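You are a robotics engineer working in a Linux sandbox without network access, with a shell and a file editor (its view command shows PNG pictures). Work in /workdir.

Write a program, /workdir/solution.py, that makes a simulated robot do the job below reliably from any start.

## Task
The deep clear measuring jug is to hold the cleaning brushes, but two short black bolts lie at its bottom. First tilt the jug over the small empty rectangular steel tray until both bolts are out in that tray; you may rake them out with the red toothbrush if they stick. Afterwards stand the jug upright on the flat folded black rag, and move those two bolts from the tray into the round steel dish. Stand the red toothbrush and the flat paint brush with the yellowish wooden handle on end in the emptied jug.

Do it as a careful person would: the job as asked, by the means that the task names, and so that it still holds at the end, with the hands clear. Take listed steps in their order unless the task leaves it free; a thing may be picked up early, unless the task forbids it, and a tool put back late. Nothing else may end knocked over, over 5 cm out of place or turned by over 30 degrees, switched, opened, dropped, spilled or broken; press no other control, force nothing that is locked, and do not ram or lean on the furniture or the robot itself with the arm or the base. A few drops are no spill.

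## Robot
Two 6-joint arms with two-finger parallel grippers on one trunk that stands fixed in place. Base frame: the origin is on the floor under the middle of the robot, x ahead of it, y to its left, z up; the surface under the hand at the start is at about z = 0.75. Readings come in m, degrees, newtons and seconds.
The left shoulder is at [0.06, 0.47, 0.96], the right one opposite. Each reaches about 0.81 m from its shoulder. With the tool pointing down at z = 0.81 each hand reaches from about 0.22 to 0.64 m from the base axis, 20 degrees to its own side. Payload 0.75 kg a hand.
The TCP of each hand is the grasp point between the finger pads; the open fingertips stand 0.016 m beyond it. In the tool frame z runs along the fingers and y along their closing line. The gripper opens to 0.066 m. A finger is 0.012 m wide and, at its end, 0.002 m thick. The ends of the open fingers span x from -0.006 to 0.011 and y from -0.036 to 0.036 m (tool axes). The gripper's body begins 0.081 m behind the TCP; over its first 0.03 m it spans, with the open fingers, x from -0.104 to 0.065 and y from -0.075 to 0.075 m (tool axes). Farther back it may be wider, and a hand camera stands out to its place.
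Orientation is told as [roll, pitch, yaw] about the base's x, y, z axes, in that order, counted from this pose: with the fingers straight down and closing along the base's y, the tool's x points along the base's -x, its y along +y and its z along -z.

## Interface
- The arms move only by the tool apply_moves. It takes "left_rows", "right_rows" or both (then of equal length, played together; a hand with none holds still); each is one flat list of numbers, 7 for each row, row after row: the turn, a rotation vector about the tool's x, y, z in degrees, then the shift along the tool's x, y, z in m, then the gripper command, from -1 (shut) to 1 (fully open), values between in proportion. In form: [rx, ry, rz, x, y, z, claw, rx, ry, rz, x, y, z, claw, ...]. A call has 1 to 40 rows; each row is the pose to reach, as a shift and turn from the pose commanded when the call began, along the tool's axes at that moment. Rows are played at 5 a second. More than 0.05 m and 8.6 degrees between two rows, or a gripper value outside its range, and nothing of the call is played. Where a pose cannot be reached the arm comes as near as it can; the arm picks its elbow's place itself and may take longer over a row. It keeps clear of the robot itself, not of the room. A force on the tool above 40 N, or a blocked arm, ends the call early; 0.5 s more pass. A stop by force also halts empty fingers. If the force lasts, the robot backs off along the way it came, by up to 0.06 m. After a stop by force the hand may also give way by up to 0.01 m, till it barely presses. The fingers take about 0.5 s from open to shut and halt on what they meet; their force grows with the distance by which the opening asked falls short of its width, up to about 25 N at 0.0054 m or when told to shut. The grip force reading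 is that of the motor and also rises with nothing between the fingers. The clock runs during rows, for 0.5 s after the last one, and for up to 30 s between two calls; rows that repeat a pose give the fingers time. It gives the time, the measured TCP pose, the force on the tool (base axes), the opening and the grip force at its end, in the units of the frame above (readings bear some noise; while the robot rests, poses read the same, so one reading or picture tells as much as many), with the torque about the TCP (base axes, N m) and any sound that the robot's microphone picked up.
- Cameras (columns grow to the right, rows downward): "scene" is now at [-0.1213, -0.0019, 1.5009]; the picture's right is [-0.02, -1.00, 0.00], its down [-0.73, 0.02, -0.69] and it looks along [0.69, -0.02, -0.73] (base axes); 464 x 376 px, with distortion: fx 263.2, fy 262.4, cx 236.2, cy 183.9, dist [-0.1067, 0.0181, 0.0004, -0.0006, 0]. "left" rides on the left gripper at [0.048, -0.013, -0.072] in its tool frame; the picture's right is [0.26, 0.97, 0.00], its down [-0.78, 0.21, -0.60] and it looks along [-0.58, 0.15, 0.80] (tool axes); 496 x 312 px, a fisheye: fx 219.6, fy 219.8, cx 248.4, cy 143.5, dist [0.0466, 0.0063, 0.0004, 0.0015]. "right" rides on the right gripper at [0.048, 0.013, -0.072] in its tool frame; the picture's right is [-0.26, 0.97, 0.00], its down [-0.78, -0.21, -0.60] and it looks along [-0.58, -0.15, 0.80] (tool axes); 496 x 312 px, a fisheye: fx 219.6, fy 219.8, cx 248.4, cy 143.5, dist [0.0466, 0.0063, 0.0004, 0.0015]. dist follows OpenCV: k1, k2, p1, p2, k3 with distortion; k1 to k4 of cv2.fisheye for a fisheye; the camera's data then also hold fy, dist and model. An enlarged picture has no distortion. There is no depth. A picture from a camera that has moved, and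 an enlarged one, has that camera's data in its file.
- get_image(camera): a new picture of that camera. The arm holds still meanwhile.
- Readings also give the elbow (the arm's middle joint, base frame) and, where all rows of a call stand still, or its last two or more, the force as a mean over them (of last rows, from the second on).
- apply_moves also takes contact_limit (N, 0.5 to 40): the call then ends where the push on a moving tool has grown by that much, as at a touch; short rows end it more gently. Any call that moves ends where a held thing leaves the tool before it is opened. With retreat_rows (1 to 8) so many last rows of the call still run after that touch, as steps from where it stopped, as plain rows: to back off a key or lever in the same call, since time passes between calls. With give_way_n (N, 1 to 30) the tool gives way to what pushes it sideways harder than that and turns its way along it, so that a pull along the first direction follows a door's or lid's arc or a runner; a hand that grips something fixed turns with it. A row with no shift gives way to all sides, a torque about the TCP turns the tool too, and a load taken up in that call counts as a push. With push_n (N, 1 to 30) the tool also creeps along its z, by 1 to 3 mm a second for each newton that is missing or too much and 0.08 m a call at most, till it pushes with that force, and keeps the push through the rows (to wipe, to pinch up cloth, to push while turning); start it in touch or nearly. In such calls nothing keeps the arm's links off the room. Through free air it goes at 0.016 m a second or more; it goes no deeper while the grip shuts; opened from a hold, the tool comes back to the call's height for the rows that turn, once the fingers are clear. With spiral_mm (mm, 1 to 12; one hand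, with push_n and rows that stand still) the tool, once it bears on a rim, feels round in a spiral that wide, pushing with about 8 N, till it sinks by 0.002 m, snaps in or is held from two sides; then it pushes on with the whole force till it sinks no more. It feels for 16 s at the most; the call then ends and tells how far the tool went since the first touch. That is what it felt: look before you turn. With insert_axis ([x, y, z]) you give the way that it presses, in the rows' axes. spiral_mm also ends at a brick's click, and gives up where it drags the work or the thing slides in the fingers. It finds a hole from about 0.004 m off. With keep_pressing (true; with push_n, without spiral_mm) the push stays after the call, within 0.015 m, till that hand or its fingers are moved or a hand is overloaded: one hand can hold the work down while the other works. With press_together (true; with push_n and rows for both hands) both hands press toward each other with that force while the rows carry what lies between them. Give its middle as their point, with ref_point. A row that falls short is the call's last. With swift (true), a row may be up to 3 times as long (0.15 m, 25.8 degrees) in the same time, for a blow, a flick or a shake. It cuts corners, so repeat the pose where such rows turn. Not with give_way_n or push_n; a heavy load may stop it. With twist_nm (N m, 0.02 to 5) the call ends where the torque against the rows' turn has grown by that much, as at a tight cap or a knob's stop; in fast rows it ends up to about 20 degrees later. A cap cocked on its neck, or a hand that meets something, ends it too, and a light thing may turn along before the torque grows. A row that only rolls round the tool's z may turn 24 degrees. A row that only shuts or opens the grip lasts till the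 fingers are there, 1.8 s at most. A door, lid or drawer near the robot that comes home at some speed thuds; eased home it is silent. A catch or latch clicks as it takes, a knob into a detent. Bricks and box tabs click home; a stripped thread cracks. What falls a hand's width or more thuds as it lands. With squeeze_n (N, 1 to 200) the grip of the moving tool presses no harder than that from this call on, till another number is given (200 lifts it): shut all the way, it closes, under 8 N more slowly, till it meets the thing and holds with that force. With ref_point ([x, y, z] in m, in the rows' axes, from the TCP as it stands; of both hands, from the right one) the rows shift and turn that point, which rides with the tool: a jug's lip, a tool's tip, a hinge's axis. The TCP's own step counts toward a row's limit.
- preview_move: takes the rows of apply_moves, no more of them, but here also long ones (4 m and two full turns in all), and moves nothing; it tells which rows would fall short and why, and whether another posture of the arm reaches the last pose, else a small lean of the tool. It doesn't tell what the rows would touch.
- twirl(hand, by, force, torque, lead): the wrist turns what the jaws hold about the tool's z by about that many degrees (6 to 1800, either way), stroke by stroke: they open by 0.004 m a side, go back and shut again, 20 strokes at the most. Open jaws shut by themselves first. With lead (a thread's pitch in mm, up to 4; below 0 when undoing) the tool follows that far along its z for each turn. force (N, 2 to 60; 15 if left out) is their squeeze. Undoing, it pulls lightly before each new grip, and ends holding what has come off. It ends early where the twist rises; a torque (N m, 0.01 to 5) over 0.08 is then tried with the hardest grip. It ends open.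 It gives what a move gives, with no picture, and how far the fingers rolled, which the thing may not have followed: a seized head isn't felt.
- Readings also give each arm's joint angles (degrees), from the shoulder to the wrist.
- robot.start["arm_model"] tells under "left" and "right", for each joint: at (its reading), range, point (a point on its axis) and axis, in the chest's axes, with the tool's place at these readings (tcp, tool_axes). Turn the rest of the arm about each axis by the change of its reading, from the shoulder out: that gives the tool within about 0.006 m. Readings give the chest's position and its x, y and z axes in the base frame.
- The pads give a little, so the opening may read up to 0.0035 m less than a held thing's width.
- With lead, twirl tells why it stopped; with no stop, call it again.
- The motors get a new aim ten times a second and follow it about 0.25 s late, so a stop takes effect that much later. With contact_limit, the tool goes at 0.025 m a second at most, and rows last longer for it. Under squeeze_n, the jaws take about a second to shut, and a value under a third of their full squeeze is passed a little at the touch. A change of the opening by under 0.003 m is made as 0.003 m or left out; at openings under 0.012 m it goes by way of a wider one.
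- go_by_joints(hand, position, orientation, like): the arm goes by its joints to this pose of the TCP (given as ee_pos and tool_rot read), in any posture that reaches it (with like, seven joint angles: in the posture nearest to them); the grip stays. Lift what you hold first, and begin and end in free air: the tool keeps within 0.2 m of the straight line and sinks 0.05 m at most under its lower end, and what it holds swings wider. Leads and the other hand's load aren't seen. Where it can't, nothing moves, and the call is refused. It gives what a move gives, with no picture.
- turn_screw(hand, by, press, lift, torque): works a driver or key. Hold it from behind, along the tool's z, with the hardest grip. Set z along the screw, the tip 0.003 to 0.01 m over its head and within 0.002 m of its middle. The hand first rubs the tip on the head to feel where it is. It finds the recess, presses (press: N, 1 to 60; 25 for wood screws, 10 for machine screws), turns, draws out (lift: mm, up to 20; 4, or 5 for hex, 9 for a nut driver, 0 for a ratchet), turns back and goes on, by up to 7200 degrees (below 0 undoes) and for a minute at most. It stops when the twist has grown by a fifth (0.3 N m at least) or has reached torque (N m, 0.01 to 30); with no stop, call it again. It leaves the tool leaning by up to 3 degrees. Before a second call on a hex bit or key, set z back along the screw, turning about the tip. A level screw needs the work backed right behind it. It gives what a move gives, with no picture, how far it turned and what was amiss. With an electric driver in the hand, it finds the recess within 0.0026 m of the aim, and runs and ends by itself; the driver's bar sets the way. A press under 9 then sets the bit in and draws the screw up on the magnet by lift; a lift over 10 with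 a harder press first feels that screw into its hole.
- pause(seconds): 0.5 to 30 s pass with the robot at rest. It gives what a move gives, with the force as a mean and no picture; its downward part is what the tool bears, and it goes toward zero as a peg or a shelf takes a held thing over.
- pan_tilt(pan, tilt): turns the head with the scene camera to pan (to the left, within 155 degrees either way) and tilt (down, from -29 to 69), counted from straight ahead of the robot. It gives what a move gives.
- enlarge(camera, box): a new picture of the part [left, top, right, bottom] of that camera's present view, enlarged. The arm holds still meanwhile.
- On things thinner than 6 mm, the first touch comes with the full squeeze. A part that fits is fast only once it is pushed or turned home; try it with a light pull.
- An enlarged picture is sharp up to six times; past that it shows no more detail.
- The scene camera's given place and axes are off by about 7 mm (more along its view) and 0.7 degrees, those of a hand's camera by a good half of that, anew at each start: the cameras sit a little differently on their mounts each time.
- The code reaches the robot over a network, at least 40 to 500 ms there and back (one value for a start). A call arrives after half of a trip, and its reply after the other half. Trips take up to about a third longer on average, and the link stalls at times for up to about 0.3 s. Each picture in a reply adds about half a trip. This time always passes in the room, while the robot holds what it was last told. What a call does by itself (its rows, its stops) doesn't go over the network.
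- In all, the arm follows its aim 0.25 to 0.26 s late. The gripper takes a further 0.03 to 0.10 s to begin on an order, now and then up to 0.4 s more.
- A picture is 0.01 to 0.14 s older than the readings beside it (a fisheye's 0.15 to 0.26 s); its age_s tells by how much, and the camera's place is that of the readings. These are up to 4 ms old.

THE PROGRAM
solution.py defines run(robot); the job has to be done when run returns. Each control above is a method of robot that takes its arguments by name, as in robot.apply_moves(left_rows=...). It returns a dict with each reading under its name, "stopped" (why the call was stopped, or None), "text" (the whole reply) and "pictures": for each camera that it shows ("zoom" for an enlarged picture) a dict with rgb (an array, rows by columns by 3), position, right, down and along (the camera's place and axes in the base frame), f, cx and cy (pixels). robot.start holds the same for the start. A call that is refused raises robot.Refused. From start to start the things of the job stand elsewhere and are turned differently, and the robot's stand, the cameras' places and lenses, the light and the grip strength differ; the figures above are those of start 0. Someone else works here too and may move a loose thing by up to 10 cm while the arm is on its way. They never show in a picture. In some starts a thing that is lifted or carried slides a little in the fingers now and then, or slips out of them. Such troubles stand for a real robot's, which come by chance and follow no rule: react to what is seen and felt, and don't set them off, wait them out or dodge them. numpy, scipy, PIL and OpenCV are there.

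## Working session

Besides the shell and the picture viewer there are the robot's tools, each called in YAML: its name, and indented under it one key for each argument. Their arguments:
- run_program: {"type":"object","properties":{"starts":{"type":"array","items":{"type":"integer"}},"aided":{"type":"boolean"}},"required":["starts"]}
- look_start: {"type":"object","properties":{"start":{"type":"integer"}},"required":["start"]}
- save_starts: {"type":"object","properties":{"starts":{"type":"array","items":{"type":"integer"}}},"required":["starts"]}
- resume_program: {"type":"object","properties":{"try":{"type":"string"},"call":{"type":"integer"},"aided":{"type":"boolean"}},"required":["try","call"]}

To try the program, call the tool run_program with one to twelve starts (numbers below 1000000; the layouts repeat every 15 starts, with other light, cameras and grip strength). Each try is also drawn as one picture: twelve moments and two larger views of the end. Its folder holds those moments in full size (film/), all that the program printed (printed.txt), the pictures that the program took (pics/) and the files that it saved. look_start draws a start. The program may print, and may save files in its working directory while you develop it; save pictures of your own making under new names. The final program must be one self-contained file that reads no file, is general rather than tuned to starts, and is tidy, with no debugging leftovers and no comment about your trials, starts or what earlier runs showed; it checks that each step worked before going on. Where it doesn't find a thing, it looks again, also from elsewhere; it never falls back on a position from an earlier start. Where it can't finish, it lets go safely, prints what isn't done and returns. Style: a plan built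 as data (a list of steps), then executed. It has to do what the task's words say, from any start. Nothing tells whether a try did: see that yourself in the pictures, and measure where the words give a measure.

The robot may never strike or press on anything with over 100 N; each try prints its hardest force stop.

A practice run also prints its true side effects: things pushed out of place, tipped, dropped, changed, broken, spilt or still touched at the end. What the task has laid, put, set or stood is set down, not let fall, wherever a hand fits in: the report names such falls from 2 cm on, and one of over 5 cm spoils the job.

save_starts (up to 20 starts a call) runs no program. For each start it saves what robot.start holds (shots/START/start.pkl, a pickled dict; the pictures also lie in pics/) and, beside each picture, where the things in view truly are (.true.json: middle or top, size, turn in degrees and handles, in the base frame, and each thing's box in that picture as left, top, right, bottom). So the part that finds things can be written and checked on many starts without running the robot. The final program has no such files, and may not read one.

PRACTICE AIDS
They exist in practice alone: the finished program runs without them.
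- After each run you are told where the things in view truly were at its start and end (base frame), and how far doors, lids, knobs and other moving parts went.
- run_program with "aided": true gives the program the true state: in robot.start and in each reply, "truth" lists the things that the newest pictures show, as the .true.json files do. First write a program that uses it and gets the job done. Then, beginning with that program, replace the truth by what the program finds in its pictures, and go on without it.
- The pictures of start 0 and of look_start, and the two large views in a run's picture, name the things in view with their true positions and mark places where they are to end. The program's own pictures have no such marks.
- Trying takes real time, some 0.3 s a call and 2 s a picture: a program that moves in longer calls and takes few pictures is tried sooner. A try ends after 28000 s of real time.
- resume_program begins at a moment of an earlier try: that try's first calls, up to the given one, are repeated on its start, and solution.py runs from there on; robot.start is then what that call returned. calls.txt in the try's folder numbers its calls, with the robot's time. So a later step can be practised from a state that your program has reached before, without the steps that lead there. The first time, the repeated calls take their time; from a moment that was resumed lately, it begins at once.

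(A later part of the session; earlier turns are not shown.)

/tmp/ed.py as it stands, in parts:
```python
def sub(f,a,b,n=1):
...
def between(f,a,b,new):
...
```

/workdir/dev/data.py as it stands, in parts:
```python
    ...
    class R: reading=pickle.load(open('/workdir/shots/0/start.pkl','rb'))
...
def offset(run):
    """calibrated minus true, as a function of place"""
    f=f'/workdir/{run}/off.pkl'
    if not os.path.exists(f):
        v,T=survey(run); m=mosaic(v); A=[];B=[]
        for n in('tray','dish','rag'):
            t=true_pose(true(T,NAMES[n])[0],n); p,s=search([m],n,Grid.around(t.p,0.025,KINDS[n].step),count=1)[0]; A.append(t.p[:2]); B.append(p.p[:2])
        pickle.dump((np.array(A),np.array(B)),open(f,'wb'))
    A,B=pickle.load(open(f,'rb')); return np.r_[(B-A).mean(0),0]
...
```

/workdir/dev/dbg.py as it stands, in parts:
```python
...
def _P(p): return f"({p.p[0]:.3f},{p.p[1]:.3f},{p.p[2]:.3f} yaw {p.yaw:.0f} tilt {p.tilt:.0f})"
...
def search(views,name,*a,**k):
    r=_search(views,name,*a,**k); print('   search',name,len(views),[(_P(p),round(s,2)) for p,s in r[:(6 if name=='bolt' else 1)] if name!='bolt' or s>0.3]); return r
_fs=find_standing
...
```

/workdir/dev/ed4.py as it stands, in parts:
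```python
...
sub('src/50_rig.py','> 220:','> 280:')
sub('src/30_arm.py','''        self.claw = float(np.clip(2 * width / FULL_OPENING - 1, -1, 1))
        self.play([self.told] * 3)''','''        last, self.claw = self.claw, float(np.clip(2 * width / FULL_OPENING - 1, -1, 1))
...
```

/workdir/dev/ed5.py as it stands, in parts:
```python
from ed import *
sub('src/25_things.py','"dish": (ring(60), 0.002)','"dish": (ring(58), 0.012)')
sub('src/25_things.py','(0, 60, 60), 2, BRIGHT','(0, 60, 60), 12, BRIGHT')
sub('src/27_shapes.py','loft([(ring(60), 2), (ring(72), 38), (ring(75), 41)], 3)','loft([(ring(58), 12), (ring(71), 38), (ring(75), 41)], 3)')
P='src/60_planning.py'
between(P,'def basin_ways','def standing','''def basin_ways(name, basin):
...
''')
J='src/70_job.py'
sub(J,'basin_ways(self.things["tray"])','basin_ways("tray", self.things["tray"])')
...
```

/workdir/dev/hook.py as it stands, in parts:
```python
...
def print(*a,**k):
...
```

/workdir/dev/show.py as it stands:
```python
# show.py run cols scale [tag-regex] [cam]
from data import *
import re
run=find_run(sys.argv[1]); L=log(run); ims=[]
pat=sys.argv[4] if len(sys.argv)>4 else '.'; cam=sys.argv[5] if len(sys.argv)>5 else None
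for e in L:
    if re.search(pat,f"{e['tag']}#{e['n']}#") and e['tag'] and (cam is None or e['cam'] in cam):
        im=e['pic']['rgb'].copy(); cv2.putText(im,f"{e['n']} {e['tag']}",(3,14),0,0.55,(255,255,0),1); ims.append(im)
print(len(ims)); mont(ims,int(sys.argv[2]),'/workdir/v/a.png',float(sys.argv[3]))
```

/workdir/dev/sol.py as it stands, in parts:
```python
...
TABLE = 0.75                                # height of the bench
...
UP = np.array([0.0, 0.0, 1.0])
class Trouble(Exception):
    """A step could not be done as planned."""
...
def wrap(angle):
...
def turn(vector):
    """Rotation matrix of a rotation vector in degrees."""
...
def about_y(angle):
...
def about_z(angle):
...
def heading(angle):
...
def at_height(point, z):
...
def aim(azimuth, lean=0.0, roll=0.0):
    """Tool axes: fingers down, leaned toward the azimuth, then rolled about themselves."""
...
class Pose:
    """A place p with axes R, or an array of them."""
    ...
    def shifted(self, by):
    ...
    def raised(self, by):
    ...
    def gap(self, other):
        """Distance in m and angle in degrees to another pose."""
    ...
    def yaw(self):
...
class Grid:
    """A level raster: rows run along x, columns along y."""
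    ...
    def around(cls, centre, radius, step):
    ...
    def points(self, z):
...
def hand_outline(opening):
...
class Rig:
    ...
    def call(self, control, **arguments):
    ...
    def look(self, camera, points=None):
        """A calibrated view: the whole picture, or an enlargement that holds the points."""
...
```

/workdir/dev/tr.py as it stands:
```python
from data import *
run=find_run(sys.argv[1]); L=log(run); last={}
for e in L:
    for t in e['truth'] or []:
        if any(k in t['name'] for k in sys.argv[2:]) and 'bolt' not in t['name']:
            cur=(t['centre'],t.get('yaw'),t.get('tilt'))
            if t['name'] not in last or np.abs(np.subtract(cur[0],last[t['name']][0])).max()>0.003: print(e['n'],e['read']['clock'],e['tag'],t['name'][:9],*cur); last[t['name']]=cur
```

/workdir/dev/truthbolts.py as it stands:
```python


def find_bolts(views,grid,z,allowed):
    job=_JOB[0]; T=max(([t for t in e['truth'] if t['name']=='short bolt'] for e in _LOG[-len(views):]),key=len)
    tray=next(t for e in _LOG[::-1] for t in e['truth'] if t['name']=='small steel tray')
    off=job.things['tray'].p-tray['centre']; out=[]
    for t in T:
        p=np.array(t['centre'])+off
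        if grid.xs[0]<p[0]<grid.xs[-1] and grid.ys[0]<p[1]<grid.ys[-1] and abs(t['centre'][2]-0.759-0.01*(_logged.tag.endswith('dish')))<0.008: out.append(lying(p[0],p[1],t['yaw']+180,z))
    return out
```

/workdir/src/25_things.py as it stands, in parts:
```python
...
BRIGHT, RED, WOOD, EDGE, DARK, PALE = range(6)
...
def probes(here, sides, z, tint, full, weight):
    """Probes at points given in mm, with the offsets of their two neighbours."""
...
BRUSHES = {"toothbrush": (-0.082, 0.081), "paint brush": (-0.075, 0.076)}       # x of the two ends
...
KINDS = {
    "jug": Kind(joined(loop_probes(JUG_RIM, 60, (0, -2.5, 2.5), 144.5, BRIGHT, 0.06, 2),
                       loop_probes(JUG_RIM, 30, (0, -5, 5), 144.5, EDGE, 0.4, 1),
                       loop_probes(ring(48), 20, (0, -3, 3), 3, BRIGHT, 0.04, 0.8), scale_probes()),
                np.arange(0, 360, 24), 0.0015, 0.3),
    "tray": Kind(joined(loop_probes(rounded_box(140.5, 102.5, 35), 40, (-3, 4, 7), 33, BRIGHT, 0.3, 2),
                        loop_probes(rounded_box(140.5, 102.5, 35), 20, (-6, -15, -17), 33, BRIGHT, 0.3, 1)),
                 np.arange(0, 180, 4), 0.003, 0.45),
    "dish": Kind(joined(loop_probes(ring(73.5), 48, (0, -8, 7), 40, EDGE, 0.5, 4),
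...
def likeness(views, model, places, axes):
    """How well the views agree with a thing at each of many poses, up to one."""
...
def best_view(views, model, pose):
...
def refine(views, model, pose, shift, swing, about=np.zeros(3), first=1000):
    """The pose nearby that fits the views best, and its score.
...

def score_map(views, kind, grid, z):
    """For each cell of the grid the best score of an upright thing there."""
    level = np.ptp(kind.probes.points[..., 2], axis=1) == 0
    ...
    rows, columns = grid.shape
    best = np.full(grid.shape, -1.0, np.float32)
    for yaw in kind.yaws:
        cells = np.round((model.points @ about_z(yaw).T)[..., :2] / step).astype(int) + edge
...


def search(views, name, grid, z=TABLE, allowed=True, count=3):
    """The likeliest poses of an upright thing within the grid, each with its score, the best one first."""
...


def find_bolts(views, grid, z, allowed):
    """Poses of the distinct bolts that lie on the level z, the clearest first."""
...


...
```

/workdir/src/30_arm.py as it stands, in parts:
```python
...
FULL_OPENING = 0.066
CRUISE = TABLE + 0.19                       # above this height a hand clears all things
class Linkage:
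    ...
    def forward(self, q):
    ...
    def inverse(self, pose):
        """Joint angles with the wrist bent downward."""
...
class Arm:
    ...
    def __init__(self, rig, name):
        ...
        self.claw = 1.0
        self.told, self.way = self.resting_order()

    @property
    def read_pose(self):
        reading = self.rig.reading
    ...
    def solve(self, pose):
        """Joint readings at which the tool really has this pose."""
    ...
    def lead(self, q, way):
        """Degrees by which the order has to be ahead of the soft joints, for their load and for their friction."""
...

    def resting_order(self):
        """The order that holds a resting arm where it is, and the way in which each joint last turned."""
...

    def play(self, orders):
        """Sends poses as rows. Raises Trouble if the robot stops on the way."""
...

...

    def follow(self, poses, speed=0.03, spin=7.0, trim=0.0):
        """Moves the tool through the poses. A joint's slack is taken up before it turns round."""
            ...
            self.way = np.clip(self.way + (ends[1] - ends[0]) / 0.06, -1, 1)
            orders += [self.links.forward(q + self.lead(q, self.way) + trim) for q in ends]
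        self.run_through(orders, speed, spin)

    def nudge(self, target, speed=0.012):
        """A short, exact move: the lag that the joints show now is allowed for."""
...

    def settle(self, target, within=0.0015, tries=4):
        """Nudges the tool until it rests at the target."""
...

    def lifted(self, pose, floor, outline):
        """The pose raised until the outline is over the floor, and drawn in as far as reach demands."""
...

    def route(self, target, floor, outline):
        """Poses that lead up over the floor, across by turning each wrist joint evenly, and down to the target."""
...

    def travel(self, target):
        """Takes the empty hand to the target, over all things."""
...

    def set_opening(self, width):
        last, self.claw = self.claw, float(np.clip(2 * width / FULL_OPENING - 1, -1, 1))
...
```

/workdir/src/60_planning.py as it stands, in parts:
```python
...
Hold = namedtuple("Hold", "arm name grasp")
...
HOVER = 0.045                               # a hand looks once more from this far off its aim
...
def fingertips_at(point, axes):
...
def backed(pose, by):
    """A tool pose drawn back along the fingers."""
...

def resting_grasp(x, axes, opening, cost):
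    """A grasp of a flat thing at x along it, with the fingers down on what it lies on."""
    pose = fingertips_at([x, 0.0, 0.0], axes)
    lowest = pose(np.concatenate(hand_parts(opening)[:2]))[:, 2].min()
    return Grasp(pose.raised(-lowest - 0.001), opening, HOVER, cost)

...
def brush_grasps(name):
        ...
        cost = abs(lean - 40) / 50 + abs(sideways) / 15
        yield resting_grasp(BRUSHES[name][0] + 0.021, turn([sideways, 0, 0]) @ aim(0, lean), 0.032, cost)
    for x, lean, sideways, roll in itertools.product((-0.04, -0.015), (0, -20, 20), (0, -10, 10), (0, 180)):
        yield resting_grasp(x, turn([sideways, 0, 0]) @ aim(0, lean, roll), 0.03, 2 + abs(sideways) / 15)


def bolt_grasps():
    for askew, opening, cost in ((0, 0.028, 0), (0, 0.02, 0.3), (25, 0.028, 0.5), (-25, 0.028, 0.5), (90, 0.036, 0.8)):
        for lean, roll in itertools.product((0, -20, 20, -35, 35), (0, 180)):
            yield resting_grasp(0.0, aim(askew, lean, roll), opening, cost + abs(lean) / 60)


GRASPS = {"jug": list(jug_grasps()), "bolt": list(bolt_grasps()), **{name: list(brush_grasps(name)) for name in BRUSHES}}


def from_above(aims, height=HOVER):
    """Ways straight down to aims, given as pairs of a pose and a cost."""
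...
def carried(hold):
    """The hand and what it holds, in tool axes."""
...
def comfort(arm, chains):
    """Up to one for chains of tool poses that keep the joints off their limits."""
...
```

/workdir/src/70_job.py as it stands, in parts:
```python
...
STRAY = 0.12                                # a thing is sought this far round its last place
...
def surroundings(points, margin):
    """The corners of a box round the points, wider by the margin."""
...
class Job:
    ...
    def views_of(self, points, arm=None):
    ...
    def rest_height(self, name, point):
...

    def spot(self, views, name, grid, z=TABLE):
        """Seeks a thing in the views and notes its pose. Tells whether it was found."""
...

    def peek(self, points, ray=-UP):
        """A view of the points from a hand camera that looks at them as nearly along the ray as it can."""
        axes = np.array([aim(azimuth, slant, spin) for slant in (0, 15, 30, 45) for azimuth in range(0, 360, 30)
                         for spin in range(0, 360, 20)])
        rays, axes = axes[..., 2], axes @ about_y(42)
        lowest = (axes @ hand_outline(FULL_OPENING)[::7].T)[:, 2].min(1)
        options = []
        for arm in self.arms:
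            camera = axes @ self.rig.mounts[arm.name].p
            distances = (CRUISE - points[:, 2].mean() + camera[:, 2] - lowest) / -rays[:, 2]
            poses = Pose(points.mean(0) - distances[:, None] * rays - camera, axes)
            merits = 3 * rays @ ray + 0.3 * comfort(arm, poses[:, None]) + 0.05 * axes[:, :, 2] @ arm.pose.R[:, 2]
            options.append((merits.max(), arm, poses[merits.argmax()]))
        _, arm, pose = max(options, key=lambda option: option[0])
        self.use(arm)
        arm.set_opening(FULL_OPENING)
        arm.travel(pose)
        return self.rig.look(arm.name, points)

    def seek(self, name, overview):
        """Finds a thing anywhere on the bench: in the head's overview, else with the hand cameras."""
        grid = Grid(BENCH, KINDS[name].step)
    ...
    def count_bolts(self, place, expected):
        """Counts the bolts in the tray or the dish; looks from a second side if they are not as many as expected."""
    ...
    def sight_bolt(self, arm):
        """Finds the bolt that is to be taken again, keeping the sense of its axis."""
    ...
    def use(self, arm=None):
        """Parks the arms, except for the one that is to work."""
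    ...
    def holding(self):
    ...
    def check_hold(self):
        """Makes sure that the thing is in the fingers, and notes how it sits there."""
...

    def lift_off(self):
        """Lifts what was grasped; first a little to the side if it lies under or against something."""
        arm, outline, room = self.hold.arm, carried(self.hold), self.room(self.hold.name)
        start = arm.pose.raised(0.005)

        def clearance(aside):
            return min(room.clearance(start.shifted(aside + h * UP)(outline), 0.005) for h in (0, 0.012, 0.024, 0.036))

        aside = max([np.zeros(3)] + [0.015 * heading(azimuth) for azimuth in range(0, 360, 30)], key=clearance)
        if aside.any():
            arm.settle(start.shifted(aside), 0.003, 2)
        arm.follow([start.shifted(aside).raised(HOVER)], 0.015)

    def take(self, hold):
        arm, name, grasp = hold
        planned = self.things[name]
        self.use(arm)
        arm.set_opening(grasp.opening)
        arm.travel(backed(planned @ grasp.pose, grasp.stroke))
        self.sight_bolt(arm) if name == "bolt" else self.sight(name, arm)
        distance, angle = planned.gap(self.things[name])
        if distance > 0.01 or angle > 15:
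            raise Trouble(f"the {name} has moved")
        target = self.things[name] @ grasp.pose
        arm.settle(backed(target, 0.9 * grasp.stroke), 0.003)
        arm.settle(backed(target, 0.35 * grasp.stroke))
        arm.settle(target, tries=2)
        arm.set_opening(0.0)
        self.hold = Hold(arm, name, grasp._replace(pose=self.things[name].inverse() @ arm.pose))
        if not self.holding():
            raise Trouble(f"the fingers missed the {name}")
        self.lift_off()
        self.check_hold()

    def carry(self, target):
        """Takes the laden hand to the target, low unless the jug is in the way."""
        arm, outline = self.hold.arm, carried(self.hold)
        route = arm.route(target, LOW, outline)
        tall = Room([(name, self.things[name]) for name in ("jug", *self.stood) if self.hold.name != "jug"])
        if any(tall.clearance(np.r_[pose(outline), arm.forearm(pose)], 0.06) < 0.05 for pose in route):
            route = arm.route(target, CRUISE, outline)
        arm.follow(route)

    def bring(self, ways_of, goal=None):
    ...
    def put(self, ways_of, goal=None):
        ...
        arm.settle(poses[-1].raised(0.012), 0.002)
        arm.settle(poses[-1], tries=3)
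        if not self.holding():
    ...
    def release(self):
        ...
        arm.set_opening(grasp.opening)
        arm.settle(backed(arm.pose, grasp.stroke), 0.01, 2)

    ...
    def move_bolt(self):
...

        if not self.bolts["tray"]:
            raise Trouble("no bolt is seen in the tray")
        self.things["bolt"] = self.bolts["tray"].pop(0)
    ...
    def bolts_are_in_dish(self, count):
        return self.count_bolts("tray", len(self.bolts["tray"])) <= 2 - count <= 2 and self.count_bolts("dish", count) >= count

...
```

```bash
cd /workdir && for s in 2 11; do echo "== $s"; awk '/> sight toothbrush/{f=1} f' runs/019_start$s/out.txt | grep -v "^   search \(tray\|dish\|rag\|jug\)" | cut -c1-200 | grep -B7 -A3 "stopped in" | head -60; done
```

```text
== 2
  #195 t=378.6 l n=27 p=[ 0.331 -0.099  0.802] z=[ 0.02 -0.65 -0.76] q=[ 61.  48.  76.  37.  24. -65.] w=0.032 gf=0.1 F=[-0.6, 1.0, 4.4]
> sight toothbrush
   search toothbrush 2 [('(0.334,-0.200,0.750 yaw -89 tilt 0)', np.float64(0.83))]
  #198 t=380.6 l n=4 p=[ 0.331 -0.105  0.797] z=[ 0.02 -0.64 -0.77] q=[ 62.  49.  74.  35.  25. -62.] w=0.032 gf=0.2 F=[-9.2, 16.6, 5.6]
  #199 t=382.3 l n=5 p=[ 0.332 -0.122  0.777] z=[ 0.01 -0.64 -0.77] q=[ 62.  54.  67.  34.  26. -61.] w=0.032 gf=0.1 F=[-10.3, 19.6, 6.0]
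  #200 t=383.7 l n=4 p=[ 0.336 -0.134  0.771] z=[ 0.02 -0.65 -0.76] q=[ 63.  57.  63.  32.  26. -58.] w=0.0322 gf=0.2 F=[-9.8, 23.2, 11.2]
  #201 t=385.1 l n=4 p=[ 0.336 -0.134  0.771] z=[ 0.02 -0.66 -0.75] q=[ 63.  57.  64.  33.  26. -59.] w=0.0322 gf=0.9 F=[8.7, -6.8, 11.9]
  #202 t=385.9 l n=3 p=[ 0.329 -0.137  0.771] z=[ 0.01 -0.66 -0.75] q=[ 63.  57.  64.  34.  26. -59.] w=0.0098 gf=32.7 F=[-4.4, 7.0, 0.4] stops so far: 1, the hardest at 40 N stopped in row 1 (left ha
While trying to stand the toothbrush in the jug: the left arm was stopped: stopped in row 1 (left hand): the force on the tool passed its limit at 40 N (the readings are from after the stop); the comm
> recover
> let_go
  #203 t=392.2 l n=28 p=[0.259 0.63  1.102] z=[ 0.01 -0.   -1.  ] q=[-38. -20. 103.  -6.  95.  -6.] w=0.0098 gf=33.0 F=[-7.9, -7.4, -10.5] stops so far: 1, the hardest at 40 N
== 11
  #262 t=635.0 r n=3 p=[ 0.309 -0.017  0.768] z=[-0.33  0.38 -0.86] q=[  49.   45.   83.   42.   52. -106.] w=0.0155 gf=21.5 F=[4.5, 6.2, 8.4]
  #263 t=637.5 r n=8 p=[ 0.309 -0.017  0.817] z=[-0.33  0.38 -0.87] q=[  49.   40.   83.   39.   57. -101.] w=0.0155 gf=21.4 F=[3.0, 2.4, -9.8]
> check_hold
   seat score 0.35 was 0.18 each [np.float64(0.2), np.float64(0.34)]
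   seat change mm [ 0. -0.  0.] deg [0. 0. 0.]
> put
> bring
  #266 t=640.3 r n=29 p=[ 0.309 -0.017  0.821] z=[-0.33  0.38 -0.87] q=[  49.   39.   83.   39.   57. -101.] w=0.0 gf=16.1 F=[-3.6, -4.1, -0.6] stopped in row 1 (right hand): the held thing left the t
While trying to stand the paint brush in the jug: the right arm was stopped: stopped in row 1 (right hand): the held thing left the tool; the commanded pose is now the measured one.
> recover
> let_go
  #267 t=641.8 r n=3 p=[ 0.309 -0.016  0.821] z=[-0.33  0.38 -0.86] q=[  49.   39.   83.   40.   57. -102.] w=0.032 gf=0.1 F=[0.9, 1.2, 0.6]
--
> sight paint brush
   search paint brush 2 [('(0.280,0.012,0.750 yaw 123 tilt 0)', np.float64(0.47))]
  #280 t=696.9 r n=4 p=[ 0.331 -0.049  0.803] z=[-0.4   0.34 -0.85] q=[ 44.  43.  81.  39.  63. -95.] w=0.032 gf=0.1 F=[-14.0, -12.5, 4.5]
  #281 t=698.6 r n=5 p=[ 0.321 -0.041  0.782] z=[-0.4   0.33 -0.85] q=[ 46.  45.  81.  40.  61. -95.] w=0.032 gf=0.0 F=[3.3, -0.3, 4.8]
  #282 t=700.2 r n=4 p=[ 0.316 -0.036  0.771] z=[-0.4   0.34 -0.85] q=[ 47.  46.  81.  41.  58. -95.] w=0.0315 gf=0.1 F=[1.5, -3.6, 10.0]
  #283 t=701.3 r n=2 p=[ 0.317 -0.035  0.771] z=[-0.4   0.34 -0.85] q=[ 47.  46.  81.  41.  59. -95.] w=0.0305 gf=0.2 F=[-12.7, -19.0, 11.8]
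  #284 t=702.8 r n=3 p=[ 0.316 -0.033  0.769] z=[-0.4   0.34 -0.85] q=[ 47.  47.  81.  41.  59. -95.] w=0.0155 gf=20.5 F=[-1.7, -5.2, 9.0]
  #285 t=705.6 r n=8 p=[ 0.316 -0.033  0.818] z=[-0.4   0.33 -0.85] q=[ 47.  41.  80.  39.  63. -91.] w=0.0 gf=16.9 F=[-3.6, -4.4, -1.2] stopped in row 8 (right hand): the held thing left the tool; th
While trying to stand the paint brush in the jug: the right arm was stopped: stopped in row 8 (right hand): the held thing left the tool; the commanded pose is now the measured one.
> recover
> let_go
  #286 t=707.1 r n=3 p=[ 0.316 -0.033  0.818] z=[-0.4   0.34 -0.85] q=[ 47.  41.  80.  39.  63. -91.] w=0.032 gf=0.1 F=[7.8, 8.1, -0.2]
```

```bash
cd /workdir && grep -n -A2 "sight rag\|^While" runs/019_start6/out.txt | cut -c1-200 | head -60; cd dev; python3 show.py 019_start6 4 0.7 'sight rag'
```

```text
85:> sight rag
86-   search rag 1 [('(0.350,0.280,0.750 yaw -32 tilt 0)', np.float64(0.84))]
87-> sight jug
--
110:> sight rag
111-   search rag 2 [('(0.459,0.237,0.750 yaw -151 tilt 0)', np.float64(0.35))]
112:While trying to stand the jug upright on the rag: the rag is no longer seen in its place.
113-> recover
114-> let_go
--
138:> sight rag
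139-   search rag 1 [('(0.350,0.280,0.750 yaw -32 tilt 0)', np.float64(0.85))]
140-> sight jug
--
161:> sight rag
162-   search rag 2 [('(0.461,0.236,0.750 yaw -151 tilt 0)', np.float64(0.33))]
163:While trying to stand the jug upright on the rag: the rag is no longer seen in its place.
164-> recover
165-> let_go
--
188:> sight rag
189-   search rag 1 [('(0.350,0.279,0.750 yaw -32 tilt 0)', np.float64(0.84))]
190-> sight jug
--
212:> sight rag
213-   search rag 2 [('(0.460,0.236,0.750 yaw -150 tilt 0)', np.float64(0.34))]
214:While trying to stand the jug upright on the rag: the rag is no longer seen in its place.
215-> recover
216-> let_go
--
241:> sight rag
242-   search rag 1 [('(0.350,0.279,0.750 yaw -32 tilt 0)', np.float64(0.84))]
243-> sight jug
--
265:> sight rag
266-   search rag 2 [('(0.351,0.274,0.750 yaw -32 tilt 0)', np.float64(0.49))]
267-  #207 t=390.0 l n=6 p=[0.411 0.154 0.872] z=[ 0.95  0.16 -0.25] q=[ 66.  35. 112. -98.  69. 147.] w=0.0095 gf=22.4 F=[-5.2, 10.8, 6.9]
--
276:> sight rag
277-   search rag 1 [('(0.350,0.286,0.750 yaw -32 tilt 0)', np.float64(0.8))]
278-> sight jug
--
503:> sight rag
504-   search rag 1 [('(0.350,0.286,0.750 yaw -32 tilt 0)', np.float64(0.79))]
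505-> sight jug
14
```

View /workdir/v/a.png

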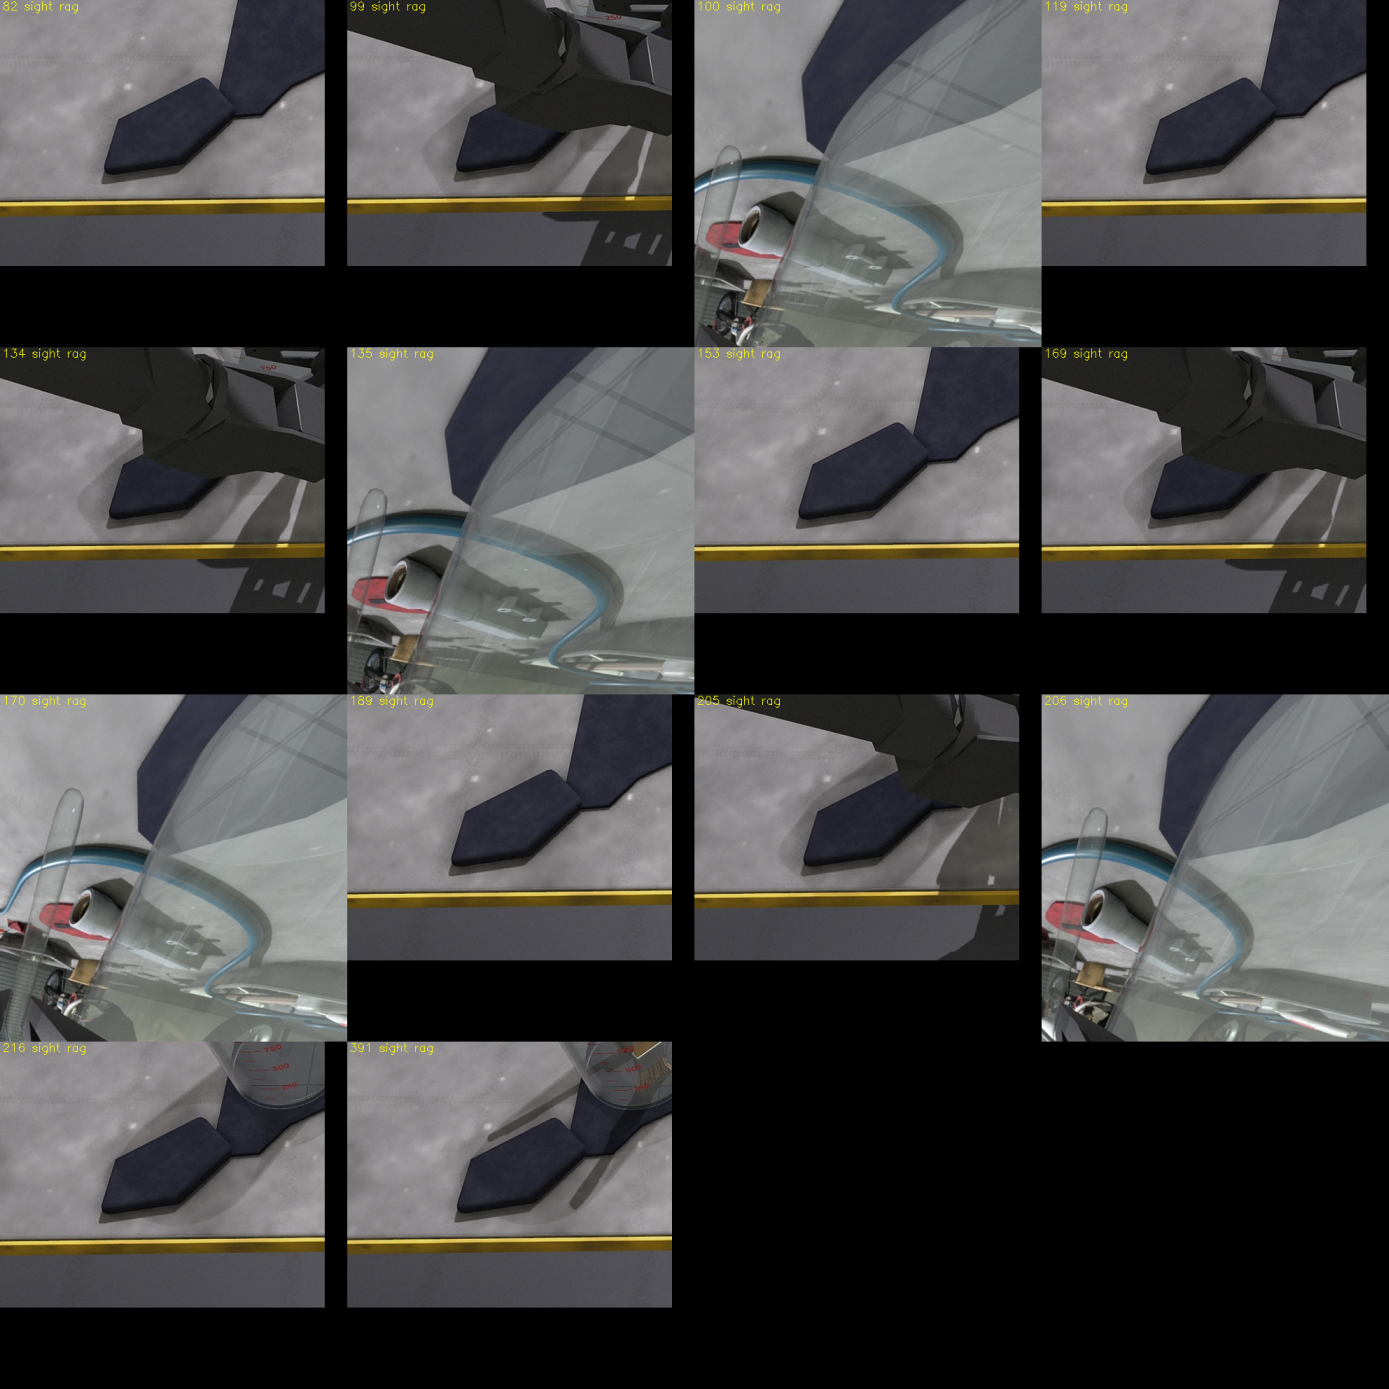

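```bash
cd /workdir/dev && for s in 6 7 11; do echo == $s; python3 tr.py 019_start$s brush | tail -9; grep "standing" ../runs/019_start$s/out.txt; done; cat ../start0/pics/000_scene.true.json 2>/dev/null | head -5; ls ../shots/0 ../shots/0/pics 2>/dev/null
```

```text
== 6
309 590.5 check_hold old tooth [0.332, -0.092, 0.806] -91.0 4
312 597.4 check_hold old tooth [0.411, 0.273, 1.005] -126.0 81
327 625.6 sight jug old tooth [0.418, 0.28, 0.84] -129.0 77
343 678.7 check_hold parts bru [0.276, -0.105, 0.805] 88.0 4
346 686.2 check_hold parts bru [0.398, -0.001, 0.796] -1.0 5
357 712.1 sight paint brush parts bru [0.387, 0.002, 0.754] 2.0 1
371 732.4 check_hold parts bru [0.386, 0.002, 0.802] 7.0 3
374 739.5 check_hold parts bru [0.367, 0.233, 1.002] 30.0 79
389 764.6 sight jug parts bru [0.367, 0.228, 0.833] 45.0 79
   standing toothbrush 0.88 foot [14. 10. -0.] lean 17 toward 48
   standing paint brush 0.61 foot [-18. -19.   2.] lean 10 toward -140
   standing toothbrush 0.88 foot [14.  9. -0.] lean 17 toward 49
   standing paint brush 0.61 foot [-18. -19.   1.] lean 11 toward -140
== 7
4 8.0  old tooth [0.34, -0.078, 0.757] -84.0 0
4 8.0  parts bru [0.275, -0.1, 0.754] -140.0 0
193 365.3 check_hold old tooth [0.355, -0.078, 0.805] -84.0 2
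196 371.2 check_hold old tooth [0.456, 0.246, 0.999] -153.0 79
208 391.7 sight jug old tooth [0.46, 0.251, 0.839] -141.0 76
221 412.5 check_hold parts bru [0.271, -0.101, 0.802] -138.0 1
225 423.5 check_hold parts bru [0.428, 0.195, 1.013] -115.0 95
235 440.6 sight jug parts bru [0.444, 0.207, 0.834] 79.0 90
   standing toothbrush 0.89 foot [23. 16.  3.] lean 11 toward 44
   standing paint brush 0.56 foot [35. -6.  4.] lean 33 toward -153
   standing toothbrush 0.89 foot [15. 13.  0.] lean 16 toward 37
   standing paint brush 0.56 foot [44. -2.  2.] lean 38 toward -154
== 11
264 637.5 check_hold parts bru [0.272, 0.027, 0.803] 133.0 0
270 650.2 recover parts bru [0.279, 0.01, 0.754] 122.0 1
289 715.3 recover parts bru [0.285, 0.013, 0.754] 123.0 1
305 771.6 check_hold parts bru [0.292, 0.021, 0.806] 124.0 10
308 779.9 check_hold parts bru [0.399, 0.046, 0.807] -1.0 11
322 809.9 sight paint brush parts bru [0.372, 0.062, 0.754] 4.0 1
343 846.6 check_hold parts bru [0.374, 0.052, 0.802] 2.0 1
346 853.9 check_hold parts bru [0.326, 0.359, 0.996] 57.0 83
357 872.7 sight jug parts bru [0.324, 0.353, 0.833] 60.0 80
   standing toothbrush 0.85 foot [ 8. 19. -0.] lean 14 toward 75
   standing paint brush 0.65 foot [ -7. -27.   3.] lean 10 toward -150
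   standing toothbrush 0.81 foot [ 5. 12.  2.] lean 18 toward 76
   standing paint brush 0.66 foot [ -7. -28.   3.] lean 10 toward -152
../shots/0:
pics
start.pkl

../shots/0/pics:
000_left.json
000_left.png
000_left.true.json
000_right.json
000_right.png
000_right.true.json
000_scene.json
000_scene.png
000_scene.true.json
```

```bash
cd /workdir/dev && cat > ed6.py <<'EOF'
from ed import *
A='src/30_arm.py'
sub(A,'''        self.told, self.way = self.resting_order()

    @property
    def read_pose''','''        self.way = np.array([0, 0.45, 0.45, 0, 0, 0])       # the way in which each joint last turned
        self.trim = 0.0                     # the lag of the joints beyond the usual, as last measured
        q = self.links.inverse(self.read_pose)
        self.told = self.links.forward(q + self.lead(q, self.way))

    @property
    def read_pose''')
between(A,'    def resting_order','    def play','')
sub(A,'self.told, self.way = self.resting_order()','self.told, self.way = self.read_pose, np.array([0, 1, 1, 0, 0, 0])')
sub(A,'def follow(self, poses, speed=0.03, spin=7.0, trim=0.0):','def follow(self, poses, speed=0.012, spin=5.0):')
sub(A,'self.way) + trim)','self.way) + self.trim)')
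between(A,'    def nudge','    def settle','''    def nudge(self, target):
        """A short, exact move from free air: the lag that the joints show now is allowed for."""
        q = self.solve(self.pose)
        self.trim = np.clip(self.links.inverse(self.told) - q - self.lead(q, self.way), -2.5, 2.5)
        self.follow([target])

''')
sub(A,'''    def lifted(self''','''    def touch_down(self, target):
        """Lowers the tool to the target. If a surface stops it short of that, it eases off till it barely touches."""
        self.nudge(target)
        short = self.pose.p[2] - target.p[2]
        if short > 0.001:
            self.follow([self.pose.raised(0.001), target.raised(short + 0.0008)])

    def lifted(self''')
between(A,'    def travel','    def set_opening','''    def sweep(self, route, speed, spin):
        self.trim = 0.0
        self.follow(route, speed, spin)

    def travel(self, target):
        """Takes the empty hand to the target, over all things."""
        self.sweep(self.route(target, CRUISE, hand_outline(self.opening)), 0.045, 8.0)

''')
P='src/60_planning.py'
sub(P,'pose.raised(-lowest - 0.001)','pose.raised(-lowest - 0.0015)')
between(P,'def bolt_grasps','GRASPS =','''def bolt_grasps():
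    """Grasps across the bolt and, where there is no room for that, by its two ends."""
    for askew, opening, aside, cost in ((0, 0.028, 0, 0), (0, 0.02, 0, 0.3), (0, 0.024, -0.005, 0.4), (25, 0.028, 0, 0.5),
                                        (-25, 0.028, 0, 0.5), (90, 0.036, 0, 0.6), (90, 0.042, 0.003, 0.8),
                                        (90, 0.042, -0.003, 0.8)):
        for lean, roll in itertools.product((0, -20, 20, -35, 35), (0, 180)):
            yield resting_grasp(aside * heading(askew), aim(askew, lean, roll), opening, cost + abs(lean) / 60)


''')
sub(P,'''def resting_grasp(x, axes, opening, cost):
    """A grasp of a flat thing at x along it, with the fingers down on what it lies on."""
    pose = fingertips_at([x, 0.0, 0.0], axes)''','''def resting_grasp(point, axes, opening, cost):
    """A grasp of a flat thing, with the fingers down on what it lies on."""
    pose = fingertips_at(point, axes)''')
sub(P,'resting_grasp(BRUSHES[name][0] + 0.021, turn','resting_grasp([BRUSHES[name][0] + 0.021, 0, 0], turn')
sub(P,'resting_grasp(x, turn','resting_grasp([x, 0, 0], turn')

T='src/25_things.py'
sub(T,'def score_map(views, kind, grid, z):','def score_map(views, kind, grid, z, yaws):')
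sub(T,'for yaw in kind.yaws:','for yaw in yaws:')
between(T,'def search','def find_bolts','''def search(views, name, grid, z=TABLE, yaw=0.0, swing=180.0, count=3):
    """The likeliest pose and score of an upright thing within the grid and within the swing from a yaw."""
    kind = KINDS[name]
    scores = score_map(views, kind, grid, z, yaw + kind.yaws[np.abs(wrap(kind.yaws)) <= swing])
    has_yaw = len(kind.yaws) > 1
    turns = np.array([about_z(yaw + by) for by in (np.arange(-swing, swing, 2) if has_yaw else [0])])
    found = []
    for _ in range(count):
        row, column = np.unravel_index(scores.argmax(), grid.shape)
        scores[max(row - 4, 0):row + 5, max(column - 4, 0):column + 5] = -1.0
        place = at_height(grid.place(row, column), z)
        axes = turns[likeness(views, kind.probes, np.tile(place, (len(turns), 1)), turns).argmax()]
        found.append(refine(views, kind.probes, Pose(place, axes), (grid.step, grid.step, 0), (0, 0, 2.5 * has_yaw)))
    return max(found, key=lambda find: find[1])


''')
sub(T,'''35), 20, (-6, -15, -17), 33, BRIGHT, 0.3, 1)),
                 np.arange(0, 180, 4), 0.003, 0.45),''','''35), 20, (-6, -15, -17), 33, BRIGHT, 0.3, 1)),
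                 np.arange(-88, 90, 4), 0.003, 0.45),''')

J='src/70_job.py'
between(J,'    def spot','    def peek','''    def spot(self, views, name, grid, z=TABLE, yaw=0.0, swing=180.0):
        """Seeks a thing in the views and notes its pose. Tells whether it was found."""
        kind = KINDS[name]
        pose, score = search(views, name, grid, z, yaw, swing)
        height = self.rest_height(name, pose.p)
        if height != z:
            pose, score = search(views, name, Grid.around(pose.p, 0.015, grid.step), height, pose.yaw, 30.0, count=1)
        found = max(score, best_view(views, kind.probes, pose)) >= kind.enough
        if found:
            self.things[name] = pose
        return found

    def sight(self, name, arm=None):
        """Finds a thing again near its last place. If it is half hidden, it only has to show that it is still there."""
        last, kind = self.things[name], KINDS[name]
        views = self.views_of(surroundings(last(kind.probes.points.reshape(-1, 3)), 0.06), arm)
        if not self.spot(views, name, Grid.around(last.p, STRAY, kind.step), last.p[2], last.yaw, 50.0):
            pose, _ = refine(views, kind.probes, last, (0.002, 0.002, 0), (0, 0, 1))
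            if best_view(views, kind.probes, pose) < 0.6 * kind.enough:
                raise Trouble(f"the {name} is no longer seen in its place")

''')
between(J,'    def peek','    def seek','''    def peek(self, points, ray=-UP):
        """A view of the points between the open fingers of a hand, taken as nearly along the ray as it can be."""
        sights = np.array([aim(azimuth, slant, spin) for slant in (0, 15, 30, 45) for azimuth in range(0, 360, 30)
                           for spin in range(0, 360, 20)])
        rays, options = sights[..., 2], []
        for arm in self.arms:
            mount = self.rig.mounts[arm.name].p
            axes = sights @ about_y(40) @ turn([-math.copysign(9, mount[1]), 0, 0])
            lowest = (axes @ hand_outline(FULL_OPENING)[::7].T)[:, 2].min(1)
            camera = axes @ mount
            distances = (CRUISE - points[:, 2].mean() + camera[:, 2] - lowest) / -rays[:, 2]
            poses = Pose(points.mean(0) - distances[:, None] * rays - camera, axes)
            merits = 3 * rays @ ray + 0.3 * comfort(arm, poses[:, None]) + 0.05 * axes[:, :, 2] @ arm.pose.R[:, 2]
            options.append((merits.max(), arm, poses[merits.argmax()]))
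        _, arm, pose = max(options, key=lambda option: option[0])
        self.use(arm)
        arm.set_opening(FULL_OPENING)
        arm.travel(pose)
        return self.rig.look(arm.name, points)

''')
between(J,'    def lift_off','    def carry','''    def lift_off(self):
        """Lifts what was grasped; first a little to the side if it lies under or against something."""
        arm, outline, room = self.hold.arm, carried(self.hold), self.room(self.hold.name)
        start = arm.pose.raised(0.004)

        def clearance(aside):
            return min(room.clearance(start.shifted(aside + h * UP)(outline), 0.005) for h in (0, 0.012, 0.024, 0.036))

        aside = max([np.zeros(3)] + [0.015 * heading(azimuth) for azimuth in range(0, 360, 30)], key=clearance)
        if aside.any():
            arm.follow([start, start.shifted(aside)], 0.005)
        arm.follow([start.shifted(aside).raised(HOVER)], 0.015)

    def close_on(self, hold):
        """Shuts the fingers, a second time if a stop has halted them."""
        self.hold = hold
        try:
            hold.arm.set_opening(0.0)
        except Trouble:
            hold.arm.follow([hold.arm.pose.raised(0.001)] * 2)
            self.rig.call("pause", seconds=1.0)
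        if not self.holding():
            raise Trouble(f"the fingers missed the {hold.name}")

    def take(self, hold):
        """Closes in on a thing, looking twice on the way, grasps it and lifts it."""
        arm, name, grasp = hold
        planned = self.things[name]
        self.use(arm)
        arm.set_opening(grasp.opening)
        arm.travel(backed(planned @ grasp.pose, grasp.stroke))
        for share, within in ((0.8, 0.003), (0.35, 0.0015)):
            self.sight_bolt(arm) if name == "bolt" else self.sight(name, arm)
            distance, angle = planned.gap(self.things[name])
            if distance > 0.01 or angle > 15:
                raise Trouble(f"the {name} has moved")
            arm.settle(backed(self.things[name] @ grasp.pose, share * grasp.stroke), within)
        arm.touch_down(self.things[name] @ grasp.pose)
        self.close_on(Hold(arm, name, grasp._replace(pose=self.things[name].inverse() @ arm.pose)))
        self.lift_off()
        self.check_hold()

''')
sub(J,'        arm.follow(route)\n','        arm.sweep(route, 0.03, 7.0)\n')
sub(J,'arm.settle(poses[-1], tries=3)','arm.touch_down(poses[-1])')
sub(J,'''        arm.settle(backed(arm.pose, grasp.stroke), 0.01, 2)''','''        arm.follow([backed(arm.pose, grasp.stroke).raised(0.002)])''')
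sub(J,'''        return self.count_bolts("tray", len(self.bolts["tray"])) <= 2 - count <= 2 and self.count_bolts("dish", count) >= count''','''        return self.count_bolts("dish", count) >= count''')
sub(J,'''        if not self.bolts["tray"]:
            raise''','''        if not self.count_bolts("tray", 2 - len(self.bolts["dish"])):
            raise''')
sub('dev/dbg.py',"[(_P(p),round(s,2)) for p,s in r[:(6 if name=='bolt' else 1)] if name!='bolt' or s>0.3]","_P(r[0]),round(r[1],2)")
sub('dev/data.py',"count=1)[0]; A.append","count=1); A.append")
EOF
python3 ed6.py && cd .. && ./build.sh dev/dbg.py dev/truthbolts.py && cd dev && python3 - <<'EOF'
from data import *
for m in ([0.048,-0.013,-0.072],[0.048,0.013,-0.072]):
    Q=about_y(40) @ turn([-math.copysign(9, m[1]), 0, 0])
    r=Q.T@UP; print(r, np.array(m)+r*0.048/-r[0])
EOF
```

```text
[-0.643  0.12   0.757] [ 0.    -0.004 -0.016]
[-0.643 -0.12   0.757] [ 0.     0.004 -0.016]
```

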